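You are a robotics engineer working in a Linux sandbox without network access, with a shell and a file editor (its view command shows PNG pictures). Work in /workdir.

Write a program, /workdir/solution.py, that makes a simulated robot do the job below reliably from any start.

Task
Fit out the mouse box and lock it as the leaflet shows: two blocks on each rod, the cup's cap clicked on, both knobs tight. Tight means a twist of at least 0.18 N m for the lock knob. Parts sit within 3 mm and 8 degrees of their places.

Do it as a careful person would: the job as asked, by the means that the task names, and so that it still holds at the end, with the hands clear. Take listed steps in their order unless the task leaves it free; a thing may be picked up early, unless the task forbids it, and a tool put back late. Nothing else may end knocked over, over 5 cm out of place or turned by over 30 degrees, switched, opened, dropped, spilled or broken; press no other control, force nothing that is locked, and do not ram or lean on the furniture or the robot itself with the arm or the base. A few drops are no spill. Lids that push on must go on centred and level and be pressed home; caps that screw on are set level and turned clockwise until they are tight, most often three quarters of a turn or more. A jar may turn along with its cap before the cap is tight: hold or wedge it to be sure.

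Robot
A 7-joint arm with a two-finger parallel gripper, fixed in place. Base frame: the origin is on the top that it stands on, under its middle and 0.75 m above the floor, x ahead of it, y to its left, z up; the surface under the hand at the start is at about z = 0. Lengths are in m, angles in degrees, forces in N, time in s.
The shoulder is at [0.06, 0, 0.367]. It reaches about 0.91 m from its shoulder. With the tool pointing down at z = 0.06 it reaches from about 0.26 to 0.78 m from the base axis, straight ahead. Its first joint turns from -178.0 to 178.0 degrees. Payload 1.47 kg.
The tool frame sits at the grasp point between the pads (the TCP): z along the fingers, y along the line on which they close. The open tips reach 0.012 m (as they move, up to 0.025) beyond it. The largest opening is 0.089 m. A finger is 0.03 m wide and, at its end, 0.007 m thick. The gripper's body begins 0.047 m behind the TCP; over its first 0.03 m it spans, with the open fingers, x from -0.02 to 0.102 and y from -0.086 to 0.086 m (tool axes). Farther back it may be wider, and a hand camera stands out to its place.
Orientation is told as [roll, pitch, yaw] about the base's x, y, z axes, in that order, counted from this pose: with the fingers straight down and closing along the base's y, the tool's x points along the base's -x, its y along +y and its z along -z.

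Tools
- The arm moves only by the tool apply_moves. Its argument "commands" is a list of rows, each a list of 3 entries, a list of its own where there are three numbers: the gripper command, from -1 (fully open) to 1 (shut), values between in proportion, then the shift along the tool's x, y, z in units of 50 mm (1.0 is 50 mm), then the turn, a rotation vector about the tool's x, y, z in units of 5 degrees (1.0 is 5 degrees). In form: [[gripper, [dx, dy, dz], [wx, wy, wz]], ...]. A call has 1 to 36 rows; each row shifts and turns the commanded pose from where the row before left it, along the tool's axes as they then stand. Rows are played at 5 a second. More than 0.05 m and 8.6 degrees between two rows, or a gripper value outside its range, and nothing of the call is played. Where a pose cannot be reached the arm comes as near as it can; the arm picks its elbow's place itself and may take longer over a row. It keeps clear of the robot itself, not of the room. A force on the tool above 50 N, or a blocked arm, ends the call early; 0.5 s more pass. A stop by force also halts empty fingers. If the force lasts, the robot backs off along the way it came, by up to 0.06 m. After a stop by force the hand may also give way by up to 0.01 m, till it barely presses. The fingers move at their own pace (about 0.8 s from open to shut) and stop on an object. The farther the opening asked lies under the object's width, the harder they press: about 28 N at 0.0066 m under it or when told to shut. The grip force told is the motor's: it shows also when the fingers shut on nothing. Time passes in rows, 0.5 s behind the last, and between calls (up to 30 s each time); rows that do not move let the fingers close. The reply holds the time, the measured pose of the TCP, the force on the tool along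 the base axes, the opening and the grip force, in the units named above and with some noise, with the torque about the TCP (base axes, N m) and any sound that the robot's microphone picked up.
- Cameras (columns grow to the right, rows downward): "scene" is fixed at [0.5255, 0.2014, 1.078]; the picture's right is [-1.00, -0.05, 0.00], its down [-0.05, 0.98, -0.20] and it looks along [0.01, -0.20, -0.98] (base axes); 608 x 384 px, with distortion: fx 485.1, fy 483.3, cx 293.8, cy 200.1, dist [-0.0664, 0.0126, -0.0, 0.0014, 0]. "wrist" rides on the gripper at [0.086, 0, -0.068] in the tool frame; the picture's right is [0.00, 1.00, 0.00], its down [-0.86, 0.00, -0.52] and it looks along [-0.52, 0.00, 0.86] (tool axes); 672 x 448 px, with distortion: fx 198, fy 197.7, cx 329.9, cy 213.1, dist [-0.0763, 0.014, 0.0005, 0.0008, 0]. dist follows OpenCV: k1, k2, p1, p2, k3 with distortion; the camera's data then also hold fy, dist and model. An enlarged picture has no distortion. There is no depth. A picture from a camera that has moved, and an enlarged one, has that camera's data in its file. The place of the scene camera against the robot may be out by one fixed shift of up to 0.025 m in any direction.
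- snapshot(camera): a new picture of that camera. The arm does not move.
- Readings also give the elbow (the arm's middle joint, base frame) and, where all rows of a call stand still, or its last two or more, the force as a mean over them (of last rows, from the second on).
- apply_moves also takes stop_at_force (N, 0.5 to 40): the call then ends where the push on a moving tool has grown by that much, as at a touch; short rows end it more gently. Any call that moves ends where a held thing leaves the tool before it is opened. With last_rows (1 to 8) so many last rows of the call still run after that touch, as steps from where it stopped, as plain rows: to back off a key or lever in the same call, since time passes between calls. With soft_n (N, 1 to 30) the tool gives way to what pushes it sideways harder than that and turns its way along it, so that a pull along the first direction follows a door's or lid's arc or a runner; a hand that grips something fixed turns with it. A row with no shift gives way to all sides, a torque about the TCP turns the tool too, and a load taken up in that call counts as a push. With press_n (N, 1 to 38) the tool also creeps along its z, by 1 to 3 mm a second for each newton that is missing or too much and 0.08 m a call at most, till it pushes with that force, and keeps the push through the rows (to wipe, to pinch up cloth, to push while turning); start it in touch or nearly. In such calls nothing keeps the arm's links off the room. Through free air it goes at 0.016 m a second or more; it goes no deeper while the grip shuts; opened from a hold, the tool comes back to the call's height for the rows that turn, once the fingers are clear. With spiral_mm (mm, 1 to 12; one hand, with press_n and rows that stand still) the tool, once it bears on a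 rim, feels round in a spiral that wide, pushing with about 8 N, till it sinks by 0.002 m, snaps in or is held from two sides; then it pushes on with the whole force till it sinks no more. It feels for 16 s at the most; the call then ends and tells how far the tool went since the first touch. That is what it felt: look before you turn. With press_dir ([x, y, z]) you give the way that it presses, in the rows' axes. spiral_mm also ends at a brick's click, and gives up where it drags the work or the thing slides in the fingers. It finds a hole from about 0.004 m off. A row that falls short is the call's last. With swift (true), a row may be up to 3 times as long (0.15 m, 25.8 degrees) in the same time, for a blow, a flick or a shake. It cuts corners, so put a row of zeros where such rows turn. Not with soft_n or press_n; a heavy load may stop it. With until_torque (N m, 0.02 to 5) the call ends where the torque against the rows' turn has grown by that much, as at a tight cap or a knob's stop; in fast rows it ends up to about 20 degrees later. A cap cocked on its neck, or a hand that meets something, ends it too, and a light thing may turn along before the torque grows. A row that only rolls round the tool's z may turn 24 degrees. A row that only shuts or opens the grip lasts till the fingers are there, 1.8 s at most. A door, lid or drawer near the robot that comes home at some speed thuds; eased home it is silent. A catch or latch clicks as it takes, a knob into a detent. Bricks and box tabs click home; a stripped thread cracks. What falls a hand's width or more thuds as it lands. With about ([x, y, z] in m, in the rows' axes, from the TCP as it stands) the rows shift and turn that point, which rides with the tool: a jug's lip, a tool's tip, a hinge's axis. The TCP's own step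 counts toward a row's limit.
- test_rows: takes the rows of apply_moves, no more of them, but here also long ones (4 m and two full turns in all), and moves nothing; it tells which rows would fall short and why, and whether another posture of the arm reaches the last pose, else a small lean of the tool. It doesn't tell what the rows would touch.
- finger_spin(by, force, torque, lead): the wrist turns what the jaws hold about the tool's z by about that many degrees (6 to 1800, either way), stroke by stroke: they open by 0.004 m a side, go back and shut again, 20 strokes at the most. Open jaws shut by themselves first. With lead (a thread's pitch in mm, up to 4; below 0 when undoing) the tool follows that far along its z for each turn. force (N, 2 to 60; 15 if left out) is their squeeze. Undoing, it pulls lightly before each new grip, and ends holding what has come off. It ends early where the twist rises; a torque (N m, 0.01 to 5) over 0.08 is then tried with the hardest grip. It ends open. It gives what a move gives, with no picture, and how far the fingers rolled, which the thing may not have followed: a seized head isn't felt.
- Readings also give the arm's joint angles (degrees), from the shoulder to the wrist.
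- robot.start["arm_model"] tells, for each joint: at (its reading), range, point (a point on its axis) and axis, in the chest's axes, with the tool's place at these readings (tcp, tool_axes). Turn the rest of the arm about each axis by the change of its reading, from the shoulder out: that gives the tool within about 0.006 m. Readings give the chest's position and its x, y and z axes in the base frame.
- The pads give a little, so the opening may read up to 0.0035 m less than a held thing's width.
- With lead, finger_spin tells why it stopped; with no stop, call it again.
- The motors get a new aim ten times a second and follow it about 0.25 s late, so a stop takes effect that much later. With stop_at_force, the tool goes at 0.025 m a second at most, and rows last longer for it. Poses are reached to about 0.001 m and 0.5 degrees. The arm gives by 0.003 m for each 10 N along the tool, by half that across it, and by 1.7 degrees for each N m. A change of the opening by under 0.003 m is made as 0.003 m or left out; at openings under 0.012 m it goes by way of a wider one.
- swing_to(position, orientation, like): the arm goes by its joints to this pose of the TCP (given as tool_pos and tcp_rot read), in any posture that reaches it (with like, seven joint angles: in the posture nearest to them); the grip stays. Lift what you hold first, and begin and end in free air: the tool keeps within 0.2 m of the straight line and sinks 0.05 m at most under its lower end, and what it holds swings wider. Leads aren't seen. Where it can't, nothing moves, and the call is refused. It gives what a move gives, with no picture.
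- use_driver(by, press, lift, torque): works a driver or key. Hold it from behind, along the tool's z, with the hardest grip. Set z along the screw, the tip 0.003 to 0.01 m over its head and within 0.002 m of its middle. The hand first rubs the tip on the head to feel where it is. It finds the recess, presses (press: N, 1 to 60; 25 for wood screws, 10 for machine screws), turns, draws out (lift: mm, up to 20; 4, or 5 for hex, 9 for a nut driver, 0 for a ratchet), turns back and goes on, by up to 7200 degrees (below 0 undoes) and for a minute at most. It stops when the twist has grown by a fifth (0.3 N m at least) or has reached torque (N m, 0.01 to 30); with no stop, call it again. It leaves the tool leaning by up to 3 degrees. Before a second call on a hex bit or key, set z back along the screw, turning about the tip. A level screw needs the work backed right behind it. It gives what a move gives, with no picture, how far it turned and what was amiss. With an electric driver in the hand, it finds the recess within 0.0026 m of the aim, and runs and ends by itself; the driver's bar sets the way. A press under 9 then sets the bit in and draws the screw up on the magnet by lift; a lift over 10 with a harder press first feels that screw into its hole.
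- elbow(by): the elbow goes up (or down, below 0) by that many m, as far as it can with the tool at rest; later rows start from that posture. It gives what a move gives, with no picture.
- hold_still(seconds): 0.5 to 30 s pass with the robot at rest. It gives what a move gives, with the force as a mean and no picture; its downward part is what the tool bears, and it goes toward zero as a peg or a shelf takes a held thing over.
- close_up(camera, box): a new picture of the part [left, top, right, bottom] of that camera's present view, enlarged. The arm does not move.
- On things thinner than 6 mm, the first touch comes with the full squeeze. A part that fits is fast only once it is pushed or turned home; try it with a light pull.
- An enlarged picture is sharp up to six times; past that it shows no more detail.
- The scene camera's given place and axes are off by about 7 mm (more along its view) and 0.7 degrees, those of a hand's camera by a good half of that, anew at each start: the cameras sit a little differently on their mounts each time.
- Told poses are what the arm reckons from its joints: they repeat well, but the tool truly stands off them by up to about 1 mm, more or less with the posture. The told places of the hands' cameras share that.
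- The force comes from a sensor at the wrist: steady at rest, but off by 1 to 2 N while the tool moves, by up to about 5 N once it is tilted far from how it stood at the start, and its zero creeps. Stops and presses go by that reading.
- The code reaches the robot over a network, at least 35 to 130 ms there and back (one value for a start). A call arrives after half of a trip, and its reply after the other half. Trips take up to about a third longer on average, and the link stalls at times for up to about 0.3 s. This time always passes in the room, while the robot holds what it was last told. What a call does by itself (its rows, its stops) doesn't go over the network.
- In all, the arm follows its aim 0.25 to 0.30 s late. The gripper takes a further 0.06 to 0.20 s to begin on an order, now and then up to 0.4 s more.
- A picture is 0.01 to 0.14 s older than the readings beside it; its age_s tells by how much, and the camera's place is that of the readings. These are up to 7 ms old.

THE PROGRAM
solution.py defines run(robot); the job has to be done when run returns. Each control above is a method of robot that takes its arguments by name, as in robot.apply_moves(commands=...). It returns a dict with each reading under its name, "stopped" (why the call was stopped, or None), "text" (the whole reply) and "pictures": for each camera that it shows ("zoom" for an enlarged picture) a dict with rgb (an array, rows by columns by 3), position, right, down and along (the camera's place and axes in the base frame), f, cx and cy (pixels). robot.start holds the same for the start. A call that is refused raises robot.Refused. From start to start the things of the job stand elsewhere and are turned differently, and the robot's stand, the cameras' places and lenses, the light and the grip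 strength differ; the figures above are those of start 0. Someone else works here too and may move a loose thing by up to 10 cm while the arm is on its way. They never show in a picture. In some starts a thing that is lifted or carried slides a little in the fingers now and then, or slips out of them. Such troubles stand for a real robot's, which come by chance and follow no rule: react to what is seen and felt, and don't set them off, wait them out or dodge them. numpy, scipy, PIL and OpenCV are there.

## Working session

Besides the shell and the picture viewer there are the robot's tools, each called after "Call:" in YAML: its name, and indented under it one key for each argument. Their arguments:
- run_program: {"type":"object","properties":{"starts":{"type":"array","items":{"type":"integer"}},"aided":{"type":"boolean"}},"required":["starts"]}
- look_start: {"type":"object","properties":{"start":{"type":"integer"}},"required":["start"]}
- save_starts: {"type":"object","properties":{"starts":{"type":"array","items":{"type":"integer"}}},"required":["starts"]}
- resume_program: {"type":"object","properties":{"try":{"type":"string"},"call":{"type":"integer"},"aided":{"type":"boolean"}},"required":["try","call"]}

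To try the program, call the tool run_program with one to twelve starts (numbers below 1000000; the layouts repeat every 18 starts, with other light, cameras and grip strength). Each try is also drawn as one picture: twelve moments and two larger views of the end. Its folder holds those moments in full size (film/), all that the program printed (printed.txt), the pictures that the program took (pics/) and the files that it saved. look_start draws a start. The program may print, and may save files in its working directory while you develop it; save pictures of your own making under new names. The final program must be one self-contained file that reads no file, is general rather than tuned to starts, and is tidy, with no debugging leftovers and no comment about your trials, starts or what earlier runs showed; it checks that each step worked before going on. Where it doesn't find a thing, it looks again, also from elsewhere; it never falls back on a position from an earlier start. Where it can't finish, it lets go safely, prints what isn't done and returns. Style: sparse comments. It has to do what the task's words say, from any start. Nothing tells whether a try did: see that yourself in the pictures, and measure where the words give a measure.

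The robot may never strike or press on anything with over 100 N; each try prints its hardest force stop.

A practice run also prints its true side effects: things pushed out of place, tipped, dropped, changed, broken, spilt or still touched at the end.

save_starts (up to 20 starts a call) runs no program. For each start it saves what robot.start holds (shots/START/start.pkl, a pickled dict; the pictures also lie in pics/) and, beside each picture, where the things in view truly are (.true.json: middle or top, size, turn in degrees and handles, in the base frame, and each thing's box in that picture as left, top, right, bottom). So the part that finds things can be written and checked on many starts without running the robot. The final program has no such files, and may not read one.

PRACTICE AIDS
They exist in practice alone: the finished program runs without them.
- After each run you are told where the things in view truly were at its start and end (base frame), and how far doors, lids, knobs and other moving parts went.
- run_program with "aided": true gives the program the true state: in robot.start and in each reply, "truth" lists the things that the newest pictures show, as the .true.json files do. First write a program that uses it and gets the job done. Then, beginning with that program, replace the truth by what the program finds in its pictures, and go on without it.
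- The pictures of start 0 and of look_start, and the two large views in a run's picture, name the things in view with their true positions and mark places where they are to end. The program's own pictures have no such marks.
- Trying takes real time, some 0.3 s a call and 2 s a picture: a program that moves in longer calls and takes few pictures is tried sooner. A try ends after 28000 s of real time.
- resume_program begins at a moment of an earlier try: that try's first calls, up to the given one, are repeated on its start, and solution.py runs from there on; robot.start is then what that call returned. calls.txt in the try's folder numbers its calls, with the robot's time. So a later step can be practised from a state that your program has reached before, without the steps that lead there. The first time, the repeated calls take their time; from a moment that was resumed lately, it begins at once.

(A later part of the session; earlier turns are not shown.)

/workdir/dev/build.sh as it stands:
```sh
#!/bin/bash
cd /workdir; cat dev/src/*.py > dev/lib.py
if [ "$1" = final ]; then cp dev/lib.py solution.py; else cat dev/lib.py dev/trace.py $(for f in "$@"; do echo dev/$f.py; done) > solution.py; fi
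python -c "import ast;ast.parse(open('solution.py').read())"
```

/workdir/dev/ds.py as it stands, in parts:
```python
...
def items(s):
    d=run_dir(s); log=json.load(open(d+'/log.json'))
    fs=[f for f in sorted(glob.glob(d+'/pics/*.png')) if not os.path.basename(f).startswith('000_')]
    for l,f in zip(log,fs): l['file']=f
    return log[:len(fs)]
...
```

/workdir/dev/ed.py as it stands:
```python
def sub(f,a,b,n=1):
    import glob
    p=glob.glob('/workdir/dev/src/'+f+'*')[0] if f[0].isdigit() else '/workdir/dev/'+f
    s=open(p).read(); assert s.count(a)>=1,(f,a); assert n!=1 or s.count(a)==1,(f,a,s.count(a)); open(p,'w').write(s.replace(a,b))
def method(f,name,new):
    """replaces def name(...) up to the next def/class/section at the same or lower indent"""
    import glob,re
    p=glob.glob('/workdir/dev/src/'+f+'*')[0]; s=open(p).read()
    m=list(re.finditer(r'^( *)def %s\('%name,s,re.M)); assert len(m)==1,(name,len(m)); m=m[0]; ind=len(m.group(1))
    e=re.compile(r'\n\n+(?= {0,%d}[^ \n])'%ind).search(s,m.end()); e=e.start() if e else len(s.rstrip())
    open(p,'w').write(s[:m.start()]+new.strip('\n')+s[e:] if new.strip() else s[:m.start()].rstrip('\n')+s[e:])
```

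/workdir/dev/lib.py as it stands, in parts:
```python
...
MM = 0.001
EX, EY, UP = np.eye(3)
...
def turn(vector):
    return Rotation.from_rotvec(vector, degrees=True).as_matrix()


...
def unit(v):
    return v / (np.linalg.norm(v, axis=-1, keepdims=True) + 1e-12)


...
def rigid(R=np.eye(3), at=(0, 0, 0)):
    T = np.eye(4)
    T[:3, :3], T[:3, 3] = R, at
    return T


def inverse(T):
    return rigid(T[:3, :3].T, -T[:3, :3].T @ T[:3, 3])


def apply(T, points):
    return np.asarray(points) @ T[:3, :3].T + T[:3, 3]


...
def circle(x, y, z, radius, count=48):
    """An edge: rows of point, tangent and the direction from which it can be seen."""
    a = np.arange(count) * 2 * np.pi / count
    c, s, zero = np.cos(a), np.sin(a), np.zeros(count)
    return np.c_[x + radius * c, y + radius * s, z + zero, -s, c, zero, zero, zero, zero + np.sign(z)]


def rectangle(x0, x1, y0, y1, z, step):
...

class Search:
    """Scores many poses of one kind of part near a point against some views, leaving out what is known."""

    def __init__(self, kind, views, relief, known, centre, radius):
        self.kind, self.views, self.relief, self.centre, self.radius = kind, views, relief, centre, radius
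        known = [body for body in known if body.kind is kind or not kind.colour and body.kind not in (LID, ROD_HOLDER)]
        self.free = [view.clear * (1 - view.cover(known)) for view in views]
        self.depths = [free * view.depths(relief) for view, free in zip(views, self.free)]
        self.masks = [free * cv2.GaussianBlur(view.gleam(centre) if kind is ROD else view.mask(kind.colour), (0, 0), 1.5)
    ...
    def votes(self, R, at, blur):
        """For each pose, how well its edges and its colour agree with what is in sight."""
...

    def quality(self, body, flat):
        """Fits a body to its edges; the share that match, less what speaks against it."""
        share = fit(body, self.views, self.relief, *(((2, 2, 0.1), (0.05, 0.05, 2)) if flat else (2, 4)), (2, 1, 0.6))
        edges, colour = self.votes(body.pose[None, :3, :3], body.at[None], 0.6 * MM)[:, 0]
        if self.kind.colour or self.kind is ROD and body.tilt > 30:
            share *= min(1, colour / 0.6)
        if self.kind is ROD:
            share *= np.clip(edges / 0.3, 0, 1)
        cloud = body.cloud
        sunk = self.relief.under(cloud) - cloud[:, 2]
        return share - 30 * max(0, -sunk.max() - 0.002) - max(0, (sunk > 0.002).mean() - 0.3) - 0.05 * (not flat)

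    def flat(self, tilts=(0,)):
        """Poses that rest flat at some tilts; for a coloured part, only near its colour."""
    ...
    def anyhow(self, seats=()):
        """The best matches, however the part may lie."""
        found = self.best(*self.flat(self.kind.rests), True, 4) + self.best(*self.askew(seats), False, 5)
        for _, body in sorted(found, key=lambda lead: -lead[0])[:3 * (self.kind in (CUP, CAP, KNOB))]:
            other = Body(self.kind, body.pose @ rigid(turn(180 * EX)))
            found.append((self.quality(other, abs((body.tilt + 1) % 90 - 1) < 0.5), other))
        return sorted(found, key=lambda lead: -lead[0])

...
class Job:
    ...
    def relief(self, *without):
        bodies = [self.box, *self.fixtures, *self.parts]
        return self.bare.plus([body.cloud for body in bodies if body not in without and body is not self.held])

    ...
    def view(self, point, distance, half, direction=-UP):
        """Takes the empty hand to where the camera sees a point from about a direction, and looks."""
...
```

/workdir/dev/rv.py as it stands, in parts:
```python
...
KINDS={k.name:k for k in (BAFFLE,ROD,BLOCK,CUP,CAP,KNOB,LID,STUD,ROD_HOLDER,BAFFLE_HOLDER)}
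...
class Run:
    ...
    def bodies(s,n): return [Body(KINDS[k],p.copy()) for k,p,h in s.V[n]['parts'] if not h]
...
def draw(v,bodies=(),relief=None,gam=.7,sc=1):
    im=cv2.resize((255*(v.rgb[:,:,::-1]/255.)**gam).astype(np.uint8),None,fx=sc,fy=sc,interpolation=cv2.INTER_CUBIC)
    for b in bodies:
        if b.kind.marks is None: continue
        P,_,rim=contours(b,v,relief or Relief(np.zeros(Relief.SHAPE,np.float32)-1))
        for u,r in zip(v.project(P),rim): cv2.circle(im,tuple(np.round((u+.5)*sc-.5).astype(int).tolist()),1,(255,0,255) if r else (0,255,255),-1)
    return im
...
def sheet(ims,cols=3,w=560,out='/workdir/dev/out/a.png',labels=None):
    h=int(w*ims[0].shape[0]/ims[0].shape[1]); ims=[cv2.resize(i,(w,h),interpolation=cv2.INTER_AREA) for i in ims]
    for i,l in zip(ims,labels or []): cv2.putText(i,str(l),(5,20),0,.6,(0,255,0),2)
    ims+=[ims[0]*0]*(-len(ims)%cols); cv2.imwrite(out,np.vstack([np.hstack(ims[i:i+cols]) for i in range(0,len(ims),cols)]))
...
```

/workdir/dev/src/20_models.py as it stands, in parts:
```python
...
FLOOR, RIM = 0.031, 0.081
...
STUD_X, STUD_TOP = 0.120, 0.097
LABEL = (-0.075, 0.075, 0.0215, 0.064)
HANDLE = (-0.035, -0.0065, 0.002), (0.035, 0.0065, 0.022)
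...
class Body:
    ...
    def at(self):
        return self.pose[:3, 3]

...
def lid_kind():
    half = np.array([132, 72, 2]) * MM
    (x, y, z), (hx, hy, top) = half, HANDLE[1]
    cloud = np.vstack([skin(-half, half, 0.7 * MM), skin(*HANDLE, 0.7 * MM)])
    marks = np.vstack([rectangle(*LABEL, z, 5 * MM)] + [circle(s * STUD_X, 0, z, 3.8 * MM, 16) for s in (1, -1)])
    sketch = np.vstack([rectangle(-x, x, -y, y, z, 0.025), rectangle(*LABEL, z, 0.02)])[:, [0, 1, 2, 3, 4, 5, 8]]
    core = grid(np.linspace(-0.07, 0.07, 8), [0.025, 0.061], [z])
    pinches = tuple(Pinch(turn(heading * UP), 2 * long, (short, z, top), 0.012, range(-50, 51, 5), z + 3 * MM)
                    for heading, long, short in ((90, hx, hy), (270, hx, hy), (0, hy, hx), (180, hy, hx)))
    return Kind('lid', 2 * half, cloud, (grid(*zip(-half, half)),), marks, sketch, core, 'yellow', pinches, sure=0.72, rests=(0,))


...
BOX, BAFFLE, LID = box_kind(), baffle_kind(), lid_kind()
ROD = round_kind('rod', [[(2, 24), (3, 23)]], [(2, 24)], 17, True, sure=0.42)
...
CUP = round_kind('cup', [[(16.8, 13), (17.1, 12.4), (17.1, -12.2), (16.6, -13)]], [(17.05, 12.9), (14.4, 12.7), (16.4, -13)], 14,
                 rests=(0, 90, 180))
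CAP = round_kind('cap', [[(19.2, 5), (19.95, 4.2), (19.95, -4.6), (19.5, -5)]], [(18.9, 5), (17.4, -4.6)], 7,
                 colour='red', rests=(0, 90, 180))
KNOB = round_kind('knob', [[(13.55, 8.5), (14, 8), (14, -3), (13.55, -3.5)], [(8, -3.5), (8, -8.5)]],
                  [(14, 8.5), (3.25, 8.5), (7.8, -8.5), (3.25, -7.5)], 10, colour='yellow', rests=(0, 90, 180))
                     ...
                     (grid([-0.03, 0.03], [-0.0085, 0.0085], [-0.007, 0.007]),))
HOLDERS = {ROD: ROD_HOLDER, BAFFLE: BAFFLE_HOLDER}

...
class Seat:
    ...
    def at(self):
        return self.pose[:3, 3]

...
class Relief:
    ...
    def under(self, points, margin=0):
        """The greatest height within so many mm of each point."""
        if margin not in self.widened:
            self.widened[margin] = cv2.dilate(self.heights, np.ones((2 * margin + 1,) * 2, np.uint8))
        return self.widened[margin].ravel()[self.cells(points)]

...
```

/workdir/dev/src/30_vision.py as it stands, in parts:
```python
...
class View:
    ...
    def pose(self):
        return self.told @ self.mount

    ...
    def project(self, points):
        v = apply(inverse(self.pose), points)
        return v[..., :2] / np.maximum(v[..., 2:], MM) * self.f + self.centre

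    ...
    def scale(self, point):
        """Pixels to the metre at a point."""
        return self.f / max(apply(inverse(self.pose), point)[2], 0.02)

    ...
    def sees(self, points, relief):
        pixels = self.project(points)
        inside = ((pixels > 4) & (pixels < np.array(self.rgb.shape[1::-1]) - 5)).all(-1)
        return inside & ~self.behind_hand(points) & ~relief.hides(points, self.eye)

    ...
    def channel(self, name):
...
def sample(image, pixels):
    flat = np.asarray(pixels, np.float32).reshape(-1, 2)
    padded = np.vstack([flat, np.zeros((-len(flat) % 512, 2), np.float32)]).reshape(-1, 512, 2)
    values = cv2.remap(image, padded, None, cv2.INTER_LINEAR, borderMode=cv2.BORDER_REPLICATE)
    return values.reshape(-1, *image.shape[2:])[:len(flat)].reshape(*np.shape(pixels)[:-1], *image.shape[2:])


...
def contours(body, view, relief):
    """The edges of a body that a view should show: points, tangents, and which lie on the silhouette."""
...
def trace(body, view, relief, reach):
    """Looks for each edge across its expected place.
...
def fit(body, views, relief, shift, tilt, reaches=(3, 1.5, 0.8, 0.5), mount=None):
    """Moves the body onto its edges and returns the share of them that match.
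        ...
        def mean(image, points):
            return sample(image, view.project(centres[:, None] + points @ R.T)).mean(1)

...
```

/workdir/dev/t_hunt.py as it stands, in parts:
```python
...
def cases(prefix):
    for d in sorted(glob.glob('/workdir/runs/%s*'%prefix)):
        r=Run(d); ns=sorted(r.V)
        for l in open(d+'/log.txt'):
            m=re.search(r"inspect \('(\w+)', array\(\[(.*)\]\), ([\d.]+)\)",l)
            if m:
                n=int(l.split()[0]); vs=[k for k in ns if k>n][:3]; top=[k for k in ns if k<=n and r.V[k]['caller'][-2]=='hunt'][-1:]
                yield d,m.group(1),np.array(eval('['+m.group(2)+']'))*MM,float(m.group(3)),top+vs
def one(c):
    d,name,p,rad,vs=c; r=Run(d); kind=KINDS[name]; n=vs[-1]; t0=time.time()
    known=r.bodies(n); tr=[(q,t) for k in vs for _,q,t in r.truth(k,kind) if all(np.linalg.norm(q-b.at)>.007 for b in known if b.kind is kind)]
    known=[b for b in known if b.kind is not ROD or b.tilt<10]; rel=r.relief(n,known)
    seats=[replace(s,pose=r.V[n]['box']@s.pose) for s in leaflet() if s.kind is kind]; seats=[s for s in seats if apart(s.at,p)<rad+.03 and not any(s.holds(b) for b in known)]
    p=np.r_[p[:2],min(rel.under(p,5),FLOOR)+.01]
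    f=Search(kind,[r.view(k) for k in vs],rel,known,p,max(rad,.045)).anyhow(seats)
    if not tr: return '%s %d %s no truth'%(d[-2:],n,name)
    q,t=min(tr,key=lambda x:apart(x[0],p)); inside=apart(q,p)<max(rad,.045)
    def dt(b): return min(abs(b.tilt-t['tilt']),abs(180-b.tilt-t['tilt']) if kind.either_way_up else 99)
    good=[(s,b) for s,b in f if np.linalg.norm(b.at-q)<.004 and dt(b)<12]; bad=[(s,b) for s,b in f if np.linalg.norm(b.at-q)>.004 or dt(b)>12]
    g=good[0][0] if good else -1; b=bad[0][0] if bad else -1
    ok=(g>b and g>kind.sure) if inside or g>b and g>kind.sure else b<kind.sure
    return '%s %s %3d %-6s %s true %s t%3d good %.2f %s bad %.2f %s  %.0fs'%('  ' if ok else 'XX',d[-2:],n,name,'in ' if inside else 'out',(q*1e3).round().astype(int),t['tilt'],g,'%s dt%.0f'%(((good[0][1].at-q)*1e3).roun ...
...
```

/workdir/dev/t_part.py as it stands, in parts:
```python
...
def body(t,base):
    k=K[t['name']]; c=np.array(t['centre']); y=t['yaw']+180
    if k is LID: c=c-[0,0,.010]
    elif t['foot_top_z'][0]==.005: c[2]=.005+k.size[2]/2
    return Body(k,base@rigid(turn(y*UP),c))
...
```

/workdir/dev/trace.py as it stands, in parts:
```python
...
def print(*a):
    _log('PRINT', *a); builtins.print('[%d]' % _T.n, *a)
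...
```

```bash
cd /workdir && export OMP_NUM_THREADS=1 OPENBLAS_NUM_THREADS=1; cat > dev/t_vent.py <<'E'
import sys; sys.path.insert(0,'/workdir/dev')
from crops import *
out={0:[],180:[]}
for r,k,p,t,s in cases('017',CAP,lambda p,t:t['tilt'] in (0,180)):
    if s<1500 or t['tilt']==0 and k%3: continue
    v=r.view(k); rel=r.relief(k,[b for b in r.bodies(k) if b.kind is not CAP]); b=Body(CAP,rigid(turn(t['tilt']*EX),p))
    if fit(b,[v],rel,(1,1,.1),.05)<.4: continue
    row=[]
    for rad in (9,10,11):
        ring=circle(0,0,5*MM,rad*MM)[:,:3]+b.at; seen=v.sees(ring,rel)
        if seen.sum()<16: break
        for ch in ('red','grey'):
            g=sample(v.channel(ch),v.project(ring))[seen]; row.append(abs(np.mean((g-g.mean())*np.exp(8j*np.arange(48)*2*np.pi/48)[seen])))
    else: out[t['tilt']].append(row)
np.set_printoptions(precision=3)
for k,v in out.items(): print(k,len(v)); print(np.percentile(v,[0,10,50,100],axis=0))
E
python dev/t_vent.py; time python dev/t_hunt.py 017 rod baffle lid; cut -c1-140 dev/out/hunt.txt | grep -v "out true.*good -1.00  bad 0.[0-2]\|good -1.00  bad -"
```

```text
0 18
[[0.017 0.02  0.022 0.023 0.021 0.019]
 [0.075 0.089 0.1   0.104 0.075 0.08 ]
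 [0.13  0.183 0.142 0.21  0.113 0.185]
 [0.177 0.275 0.211 0.29  0.162 0.254]]
180 20
[[0.001 0.001 0.001 0.001 0.    0.001]
 [0.001 0.001 0.001 0.001 0.001 0.001]
 [0.001 0.003 0.002 0.003 0.001 0.003]
 [0.065 0.016 0.065 0.017 0.025 0.007]]
57 cases; wrong 14
   18  84 baffle in  true [68 77 28] t 12 good 0.89 [-0.4 -0.1  2.6] dt0 bad 0.18 [69 74 31] t9  4s
   18  93 baffle in  true [68 77 28] t 12 good 0.90 [-0.3 -0.1  1.7] dt0 bad 0.25 [71 77 37] t60  4s
XX 18 144 baffle in  true [68 77 28] t 12 good -1.00  bad 0.58 [67 77 34] t12  4s
XX 18 153 baffle in  true [68 77 28] t 12 good -1.00  bad 0.57 [67 77 35] t11  4s
XX 18 162 baffle in  true [-56  77  28] t 12 good 0.24 [-0.9 -0.5  1.7] dt12 bad 0.81 [-57  77  33] t11  3s
   18 177 baffle in  true [-56  77  28] t 12 good 0.76 [-0.5 -0.3 -0. ] dt1 bad 0.43 [-56  73  29] t0  4s
   18 235 rod    out true [-39 -23  33] t 90 good -1.00  bad 0.30 [ 40 199  18] t36  4s
   18 277 rod    out true [-39 -23  33] t 90 good -1.00  bad 0.33 [-16 200  20] t28  4s
   18 289 rod    out true [-39 -23  33] t 90 good -1.00  bad 0.30 [ 31 200  27] t14  4s
   18 327 rod    out true [-39 -23  33] t 90 good -1.00  bad 0.34 [-18 198  25] t27  4s
   19 158 rod    out true [-83 -40  55] t  0 good -1.00  bad 0.40 [ 29 195  23] t33  4s
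XX 19 192 rod    out true [-83 -40  55] t  0 good -1.00  bad 0.48 [ 23 211   7] t61  4s
   20 126 rod    in  true [ 10 -37  39] t 76 good 0.61 [-1.3 -0.9  0.5] dt0 bad 0.44 [  9 -39  38] t90  5s
   20 138 rod    in  true [ 10 -37  39] t 76 good 0.62 [-1.1 -1.3  0.5] dt1 bad 0.52 [  9 -39  38] t90  5s
XX 20 169 rod    out true [168 181   8] t 90 good -1.00  bad 0.62 [ 38 204  23] t19  4s
XX 20 242 rod    out true [168 181   8] t 90 good -1.00  bad 0.54 [ 20 212   5] t67  4s
   20 254 rod    out true [168 181   8] t 90 good -1.00  bad 0.41 [ 35 211   9] t54  4s
XX 20 423 lid    in  true [172 -46  51] t 40 good -1.00  bad 0.41 [105 -20 107] t40  4s
XX 20 432 lid    in  true [172 -46  51] t 40 good -1.00  bad 0.43 [105 -20 107] t39  4s
   20 441 lid    out true [172 -46  51] t 40 good -1.00  bad 0.44 [181  -5  53] t40  5s
   20 456 lid    out true [172 -46  51] t 40 good -1.00  bad 0.33 [158 -40  52] t52  4s
   21 100 baffle in  true [-59  42  32] t 90 good 0.54 [-1.4  0.3  1.2] dt0 bad 0.46 [-60  40  36] t73  4s
   21 113 baffle in  true [-59  42  32] t 90 good 0.61 [-0.4 -0.5  1.5] dt3 bad 0.47 [-71  41  33] t90  4s
   21 125 baffle in  true [-59  42  32] t 90 good 0.59 [-1.2 -0.1  1.7] dt2 bad 0.37 [-70  42  33] t90  4s
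   21 137 baffle in  true [-59  42  32] t 90 good 0.64 [-0.3 -0.1  3.5] dt4 bad 0.44 [-70  41  33] t90  4s
   21 149 baffle in  true [-59  42  32] t 90 good 0.67 [-0.4  0.   2.4] dt2 bad 0.54 [-59  41  38] t80  4s
XX 21 182 rod    out true [-54 -53  33] t 90 good -1.00  bad 0.43 [-134    2   40] t17  4s
   21 240 rod    out true [-54 -53  33] t 90 good -1.00  bad 0.34 [ 27 210   7] t56  4s
   21 278 rod    out true [-54 -53  33] t 90 good -1.00  bad 0.40 [ 28 203  24] t16  4s
   21 304 rod    out true [-54 -53  33] t 90 good -1.00  bad 0.33 [ 25 210   8] t54  4s
XX 21 526 lid    in  true [173 -11  53] t 45 good -1.00  bad 0.63 [166  -8  57] t45  4s
   21 535 lid    out true [173 -11  53] t 45 good -1.00  bad 0.63 [166  -8  55] t45  4s
XX 21 550 lid    in  true [173 -11  53] t 45 good -1.00  bad 0.64 [166  -8  57] t45  4s
   24  78 baffle in  true [ 70 105   7] t 90 good 0.84 [-0.5 -0.8 -0.1] dt0 bad 0.45 [88 88  7] t90  4s
   24 618 lid    in  true [255  37   7] t  0 good 0.76 [ 0.6 -1.  -1.5] dt3 bad 0.52 [256  46   6] t2  4s
   27  85 baffle in  true [72 12 77] t 50 good 0.58 [-0.9 -0.8  0.4] dt1 bad 0.40 [58 12 62] t50  4s
   27 156 rod    in  true [ -4 -22  41] t 73 good 0.51 [-0.7 -0.7 -1.8] dt1 bad 0.45 [ -4 -23  39] t60  4s
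XX 27 228 rod    out true [ -2 -26  40] t 76 good -1.00  bad 0.59 [ 39 204  26] t19  4s
XX 27 240 rod    out true [ -2 -26  40] t 76 good -1.00  bad 0.46 [ 38 201  26] t20  4s
XX 27 264 rod    out true [ -2 -26  40] t 76 good -1.00  bad 0.60 [ 23 211   9] t56  3s
real	1m0.080s
user	1m56.404s
sys	0m1.822s
```

```bash
cd /workdir && export OMP_NUM_THREADS=1 OPENBLAS_NUM_THREADS=1; cat > dev/t_one.py <<'E'
import sys; sys.path.insert(0,'/workdir/dev')
from t_hunt import *
ims=[]
for a in sys.argv[2:]:
    d,name,p,rad,vs=next(c for c in cases(sys.argv[1]) if '%s/%d'%(c[0][-2:],c[4][-1])==a)
    r=Run(d); kind=KINDS[name]; n=vs[-1]; known=[b for b in r.bodies(n) if b.kind is not ROD or b.tilt<10]; rel=r.relief(n,known); p=np.r_[p[:2],min(rel.under(p,5),FLOOR)+.01]
    views=[r.view(k) for k in vs]; S=Search(kind,views,rel,known,p,max(rad,.045)); f=S.anyhow([]); b=f[0][1]
    print(a,[(round(q,2),(b.at*1e3).round(),round(b.tilt)) for q,b in f[:4]])
    for v in views:
        im=draw(v); P,_,rim=contours(b,v,rel); Q,N,c=trace(b,v,rel,MM); ok=abs((N*(Q-v.eye)).sum(1))<max(.4*MM,1/v.scale(b.at))
        for pts,col in ((P,(0,0,255)),(Q[ok],(0,255,0))):
            for u in v.project(pts): cv2.circle(im,tuple(np.round(u).astype(int).tolist()),2,col,-1)
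        ims.append(im)
sheet(ims,4,430)
E
python dev/t_one.py 017 20/432 21/526 18/162 21/113
```

```text
20/432 [(np.float64(0.43), array([105., -20., 107.]), 39), (np.float64(0.35), array([182.,  -6.,  53.]), 39), (np.float64(0.27), array([117., -25., 115.]), 58), (np.float64(0.2), array([156., -38.,   7.]), 0)]
21/526 [(np.float64(0.63), array([166.,  -8.,  57.]), 45), (np.float64(0.38), array([174.,   7.,  58.]), 43), (np.float64(0.25), array([162.,  -8.,  43.]), 56), (np.float64(0.2), array([111.,  12., 121.]), 51)]
18/162 [(np.float64(0.81), array([-57.,  77.,  33.]), 11), (np.float64(0.69), array([-59.,  77.,  34.]), 12), (np.float64(0.31), array([-48.,  77.,  35.]), 33), (np.float64(0.27), array([-71.,  77.,  29.]), 29)]
21/113 [(np.float64(0.61), array([-59.,  41.,  33.]), 87), (np.float64(0.59), array([-59.,  41.,  33.]), 87), (np.float64(0.58), array([-59.,  41.,  33.]), 90), (np.float64(0.57), array([-59.,  41.,  33.]), 90)]
```

View /workdir/dev/out/a.png

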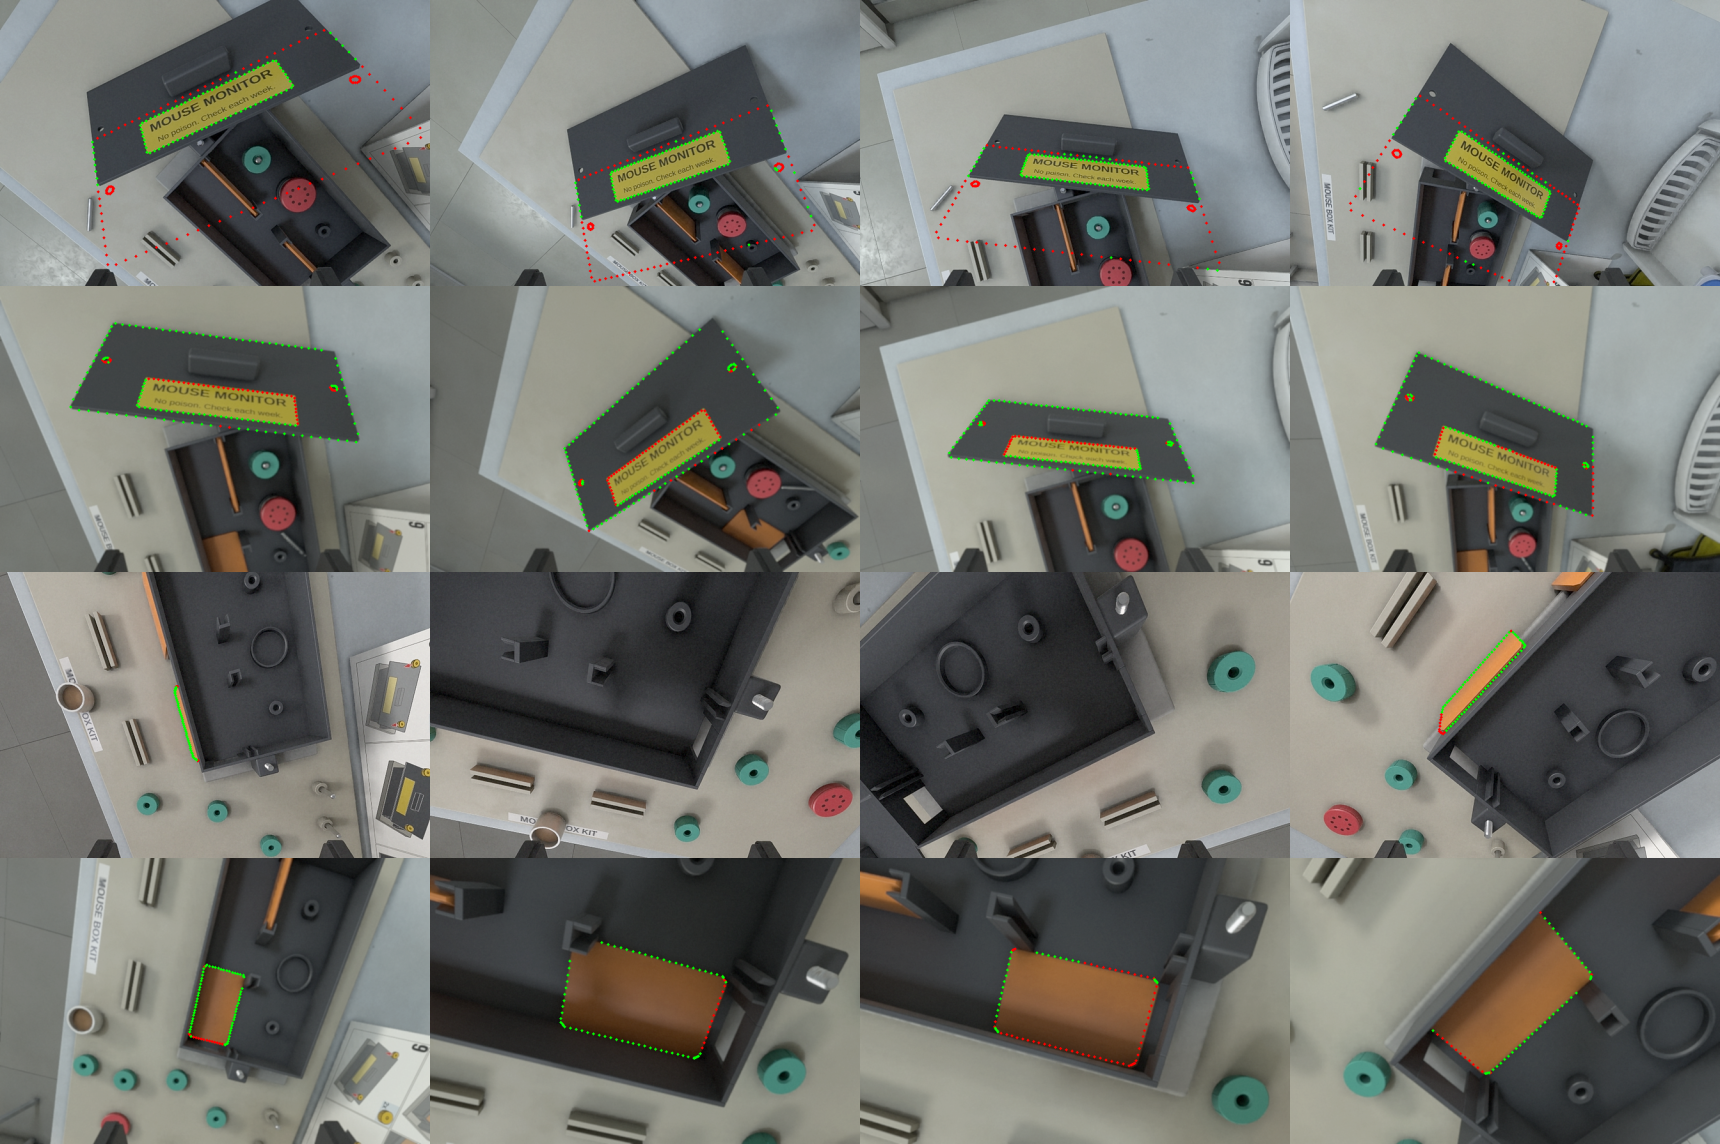

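```bash
cd /workdir && export OMP_NUM_THREADS=1 OPENBLAS_NUM_THREADS=1; cat > dev/t_dims.py <<'E'
import sys; sys.path.insert(0,'/workdir/dev')
from t_hunt import *
# signed offsets of found edges from model edges, by model edge
def offsets(b,v,rel):
    Q,N,c=trace(b,v,rel,2*MM); loc=apply(inverse(b.pose),Q); n=N@b.pose[:3,:3]; miss=(N*(Q-v.eye)).sum(1)
    return loc,n,miss
rows=[]
for d in sorted(glob.glob('/workdir/runs/01[67]*')):
    r=Run(d)
    for k in r.V:
        if 'file' not in r.V[k] or r.V[k]['in_hand'] is not None: continue
        for b in r.bodies(k):
            if b.kind is LID and k<450:
                v=r.view(k); u=v.project(b.hull)
                if (u>0).all() and (u<[672,448]).all():
                    rel=r.relief(k,[x for x in r.bodies(k) if x.kind is not LID])
                    q=fit(b,[v],rel,2,.5)
                    if q>.5: rows.append(offsets(b,v,rel))
print(len(rows))
loc,n,miss=map(np.concatenate,zip(*rows)); L=loc/MM
for name,sel,ax in (('x+',L[:,0]>131.9,0),('x-',L[:,0]<-131.9,0),('y+',L[:,1]>71.9,1),('y-',L[:,1]<-71.9,1),('lab x+',abs(L[:,0]-75)<.01,0),('lab x-',abs(L[:,0]+75)<.01,0),('lab in',abs(L[:,1]-21.5)<.01,1),('lab out',abs(L[:,1]-64)<.01,1)):
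    A=n[sel][:,[ax,2]]; s=least_squares(lambda x:A@x+miss[sel]/MM,[0,0],loss='cauchy',f_scale=.3).x; print(name,sel.sum(),'d, dz',s)
rows=[]
for d in sorted(glob.glob('/workdir/runs/01[67]*')):
    r=Run(d)
    for k in r.V:
        if 'file' not in r.V[k] or r.V[k]['in_hand'] is not None: continue
        for b in r.bodies(k):
            if b.kind is BAFFLE and (b.at[2]<.04 or b.tilt>45):
                v=r.view(k); u=v.project(b.hull)
                if (u>0).all() and (u<[672,448]).all() and abs(unit(v.eye-b.at)@b.pose[:3,1])>.3:
                    rel=r.relief(k,[x for x in r.bodies(k) if x.kind is not BAFFLE])
                    if fit(b,[v],rel,(2,2,.2),.5)>.4: rows.append(offsets(b,v,rel))
print(len(rows))
loc,n,miss=map(np.concatenate,zip(*rows)); L=loc/MM
for name,sel,ax in (('x',(abs(L[:,0])>39)&(abs(L[:,2])<21),0),('z',(abs(L[:,2])>21.5)&(abs(L[:,0])<38),2)):
    A=(n*np.sign(L))[sel][:,[ax,1]]; s=least_squares(lambda x:A@x+miss[sel]/MM,[0,0],loss='cauchy',f_scale=.3).x; print(name,sel.sum(),'d, dy',s)
E
python dev/t_dims.py
```

```text
23
x+ 369 d, dz [ 0.24 -0.3 ]
x- 339 d, dz [-0.05 -0.03]
y+ 456 d, dz [ 0.38 -0.66]
y- 621 d, dz [0.25 0.01]
lab x+ 110 d, dz [0.28 0.53]
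lab x- 113 d, dz [-0.14  0.98]
lab in 680 d, dz [-0.35  0.06]
lab out 675 d, dz [-0.31  0.77]
26
x 509 d, dy [ 0.64 -0.93]
z 796 d, dy [ 0.11 -0.11]
```

```bash
cd /workdir && export OMP_NUM_THREADS=1 OPENBLAS_NUM_THREADS=1; cat > /tmp/e.py <<'E'
import sys; sys.path.insert(0,'/workdir/dev')
from ed import *
sub('20','LABEL = (-0.075, 0.075, 0.0215, 0.064)','LABEL = (-0.075, 0.075, 0.021, 0.0635)')
sub('20','marks = np.vstack([rectangle(*LABEL, z, 5 * MM)]','marks = np.vstack([rectangle(*LABEL, z + 0.6 * MM, 5 * MM)]')
sub('20','''HOLDERS = {''','''LOOKALIKES = {CUP: rigid(turn(180 * EX)), CAP: rigid(turn(180 * EX)), KNOB: rigid(turn(180 * EX), 0.005 * UP),
              LID: rigid(turn(180 * UP), sum(LABEL[2:]) * EY)}
HOLDERS = {''')
method('35','quality','''
    def quality(self, body, flat):
        """Fits a body to its edges; the share that match, less what speaks against it."""
        share = fit(body, self.views, self.relief, *(((2, 2, 0.1), (0.05, 0.05, 2)) if flat else (2, 4)), (2, 1, 0.6))
        edges, colour = self.votes(body.pose[None, :3, :3], body.at[None], 0.6 * MM)[:, 0]
        if self.kind.colour or self.kind is ROD and body.tilt > 30:
            share *= min(1, colour / 0.6)
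        if self.kind is ROD:
            share *= np.clip(edges / 0.3, 0, 1)
        if self.kind is CAP and any(shows_vents(body, view, self.relief) for view in self.views) != (body.tilt < 90):
            share -= 0.15
        return share - 0.05 * (not flat) - unsteadiness(body, self.relief)
''')
sub('35','''class Search:''','''def shows_vents(cap, view, relief):
    """Whether the cap's face that is turned to the camera has the ring of eight dots."""
    ring = apply(cap.pose, circle(0, 0, np.sign(cap.axis @ (view.eye - cap.at)) * CAP.size[2] / 2, 0.01)[:, :3])
    seen = np.flatnonzero(view.sees(ring, relief))
    grey = sample(view.channel('grey'), view.project(ring))[seen]
    return len(seen) > 15 and abs(np.mean((grey - grey.mean()) * np.exp(16j * np.pi * seen / len(ring)))) > 0.035


def unsteadiness(body, relief):
    """From 0, for a pose that can last, to 1 for one that floats, would topple or is sunk in something."""
    cloud = body.cloud
    touching = cloud[relief.under(cloud, 3) > cloud[:, 2] - 0.003]
    if not len(touching):
        return 1
    overhang = -cv2.pointPolygonTest(cv2.convexHull(np.float32(touching[:, :2] / MM)), tuple(body.at[:2] / MM), True)
    return np.clip(0.04 * (overhang - 2), 0, 1) + max(0, (relief.under(cloud) > cloud[:, 2] + 0.002).mean() - 0.3)


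class Search:''')
sub('35','''[:3 * (self.kind in (CUP, CAP, KNOB))]:
            other = Body(self.kind, body.pose @ rigid(turn(180 * EX)))
''','''[:3 * (self.kind in LOOKALIKES)]:
            other = Body(self.kind, body.pose @ LOOKALIKES[self.kind])
''')
sub('t_hunt.py',"np.linalg.norm(b.at-q)<.004 and","np.linalg.norm(b.at-q)<tol and")
sub('t_hunt.py',"np.linalg.norm(b.at-q)>.004 or","np.linalg.norm(b.at-q)>tol or")
sub('t_hunt.py',"    def dt(b)","    tol={LID:.01,BAFFLE:.007}.get(kind,.004); sure=min(kind.sure,.5)\n    def dt(b)")
sub('t_hunt.py',"g>kind.sure","g>sure",2); sub('t_hunt.py',"b<kind.sure","b<sure")
E
python /tmp/e.py; dev/build.sh drop; time python dev/t_hunt.py 017; cut -c1-140 dev/out/hunt.txt | grep "^XX\|lid\|cap\|rod.* in \|baffle\|rod.*bad 0.[3-9]"; awk '/ in /{for(i=1;i<=NF;i++) if($i=="good") print $(i+1)}' dev/out/hunt.txt | sort -n | head -12 | xargs
```

```text
118 cases; wrong 7
   18  84 baffle in  true [68 77 28] t 12 good 0.89 [-0.4 -0.1  2.6] dt0 bad 0.08 [57 74 38] t21  4s
   18  93 baffle in  true [68 77 28] t 12 good 0.90 [-0.3 -0.1  1.7] dt0 bad 0.25 [71 77 37] t60  4s
   18 144 baffle in  true [68 77 28] t 12 good 0.58 [-0.5  0.3  5.8] dt0 bad 0.02 [64 70 37] t14  4s
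   18 153 baffle in  true [68 77 28] t 12 good 0.57 [-0.5  0.3  6.8] dt1 bad 0.23 [68 73 49] t18  4s
   18 162 baffle in  true [-56  77  28] t 12 good 0.81 [-0.6 -0.   5.2] dt1 bad 0.46 [-65  77  32] t18  4s
   18 177 baffle in  true [-56  77  28] t 12 good 0.76 [-0.5 -0.3 -0. ] dt1 bad 0.22 [-58  80  56] t0  4s
   18 289 rod    out true [-39 -23  33] t 90 good -1.00  bad 0.30 [ 31 200  27] t14  5s
XX 19 192 rod    out true [-83 -40  55] t  0 good -1.00  bad 0.48 [ 23 211   7] t61  5s
   20 126 rod    in  true [ 10 -37  39] t 76 good 0.61 [-1.3 -0.9  0.5] dt0 bad 0.44 [  9 -39  38] t90  5s
   20 138 rod    in  true [ 10 -37  39] t 76 good 0.62 [-1.1 -1.3  0.5] dt1 bad 0.52 [  9 -39  38] t90  5s
XX 20 169 rod    out true [168 181   8] t 90 good -1.00  bad 0.62 [ 38 204  23] t19  5s
XX 20 242 rod    out true [168 181   8] t 90 good -1.00  bad 0.54 [ 20 212   5] t67  5s
   20 254 rod    out true [168 181   8] t 90 good -1.00  bad 0.41 [ 35 211   9] t54  5s
   20 366 cap    in  true [-50  36  36] t  0 good 0.88 [-1.2 -0.5  0.6] dt0 bad 0.46 [-52  35  36] t180  5s
XX 20 423 lid    in  true [172 -46  51] t 40 good -1.00  bad 0.41 [180  -6  53] t40  5s
   20 432 lid    in  true [172 -46  51] t 40 good 0.85 [-6.6  1.8  1.5] dt0 bad 0.45 [179  -9  53] t40  5s
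   20 441 lid    out true [172 -46  51] t 40 good -1.00  bad 0.45 [179  -9  53] t40  5s
   20 456 lid    out true [172 -46  51] t 40 good 0.42 [-7.9  1.8  3.8] dt3 bad 0.30 [132 -22  47] t84  5s
   21 100 baffle in  true [-59  42  32] t 90 good 0.54 [-1.4  0.3  1.2] dt0 bad 0.46 [-60  40  36] t73  5s
   21 113 baffle in  true [-59  42  32] t 90 good 0.61 [-0.4 -0.5  1.5] dt3 bad 0.47 [-71  41  33] t90  5s
   21 125 baffle in  true [-59  42  32] t 90 good 0.59 [-1.2 -0.1  1.7] dt2 bad 0.37 [-70  42  33] t90  5s
   21 137 baffle in  true [-59  42  32] t 90 good 0.64 [-0.3 -0.1  3.5] dt4 bad 0.44 [-70  41  33] t90  5s
   21 149 baffle in  true [-59  42  32] t 90 good 0.67 [-0.4  0.   2.4] dt2 bad 0.48 [-70  42  34] t88  5s
XX 21 182 rod    out true [-54 -53  33] t 90 good -1.00  bad 0.43 [-134    2   40] t17  5s
   21 240 rod    out true [-54 -53  33] t 90 good -1.00  bad 0.34 [ 27 210   7] t56  4s
   21 278 rod    out true [-54 -53  33] t 90 good -1.00  bad 0.40 [ 28 203  24] t16  4s
   21 304 rod    out true [-54 -53  33] t 90 good -1.00  bad 0.33 [ 25 210   8] t54  4s
   21 469 cap    in  true [-142   94    9] t  0 good 0.66 [-0.8  0.9  1.1] dt0 bad 0.32 [-143   95    9] t178  5s
   21 526 lid    in  true [173 -11  53] t 45 good 0.70 [-7.3  3.   4.1] dt0 bad 0.43 [173  10  57] t45  5s
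   21 535 lid    out true [173 -11  53] t 45 good 0.62 [-7.2  3.   3.1] dt0 bad 0.26 [173   8  52] t45  5s
   21 550 lid    in  true [173 -11  53] t 45 good 0.75 [-7.3  3.1  4.2] dt0 bad 0.43 [174  12  57] t45  5s
   24  78 baffle in  true [ 70 105   7] t 90 good 0.84 [-0.5 -0.8 -0.1] dt0 bad 0.45 [88 88  7] t90  5s
   24 472 cap    in  true [-64  40  36] t180 good 0.58 [ 0.4 -1.2  2. ] dt5 bad 0.57 [-64  39  39] t166  5s
   24 484 cap    in  true [-64  40  36] t180 good 0.59 [ 0.1 -1.1  2.6] dt8 bad 0.49 [-64  39  39] t7  5s
   24 496 cap    in  true [-64  40  36] t180 good 0.57 [ 0.1 -1.1  2.2] dt5 bad 0.56 [-64  39  39] t165  5s
   24 563 cap    in  true [-215   10   10] t180 good 0.87 [-0.   0.  -0.2] dt0 bad 0.63 [-215   10   11] t163  5s
   24 603 cap    in  true [  0 -41  62] t180 good 0.57 [-0.7 -0.7  2.5] dt10 bad 0.56 [  0 -42  65] t162  5s
   24 618 lid    in  true [255  37   7] t  0 good 0.86 [-0.  -1.1 -0.5] dt0 bad 0.52 [255  11   7] t0  6s
   27  85 baffle in  true [72 12 77] t 50 good 0.58 [-0.9 -0.8  0.4] dt1 bad 0.40 [58 12 62] t50  5s
   27 156 rod    in  true [ -4 -22  41] t 73 good 0.51 [-0.7 -0.7 -1.8] dt1 bad 0.45 [ -4 -23  39] t60  5s
XX 27 228 rod    out true [ -2 -26  40] t 76 good -1.00  bad 0.54 [ 39 204  26] t19  5s
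   27 240 rod    out true [ -2 -26  40] t 76 good -1.00  bad 0.40 [ 38 201  26] t20  5s
XX 27 264 rod    out true [ -2 -26  40] t 76 good -1.00  bad 0.60 [ 23 211   9] t56  5s
-1.00 0.51 0.54 0.57 0.57 0.57 0.58 0.58 0.58 0.58 0.59 0.59
real	2m20.265s
user	4m36.331s
sys	0m1.549s
```

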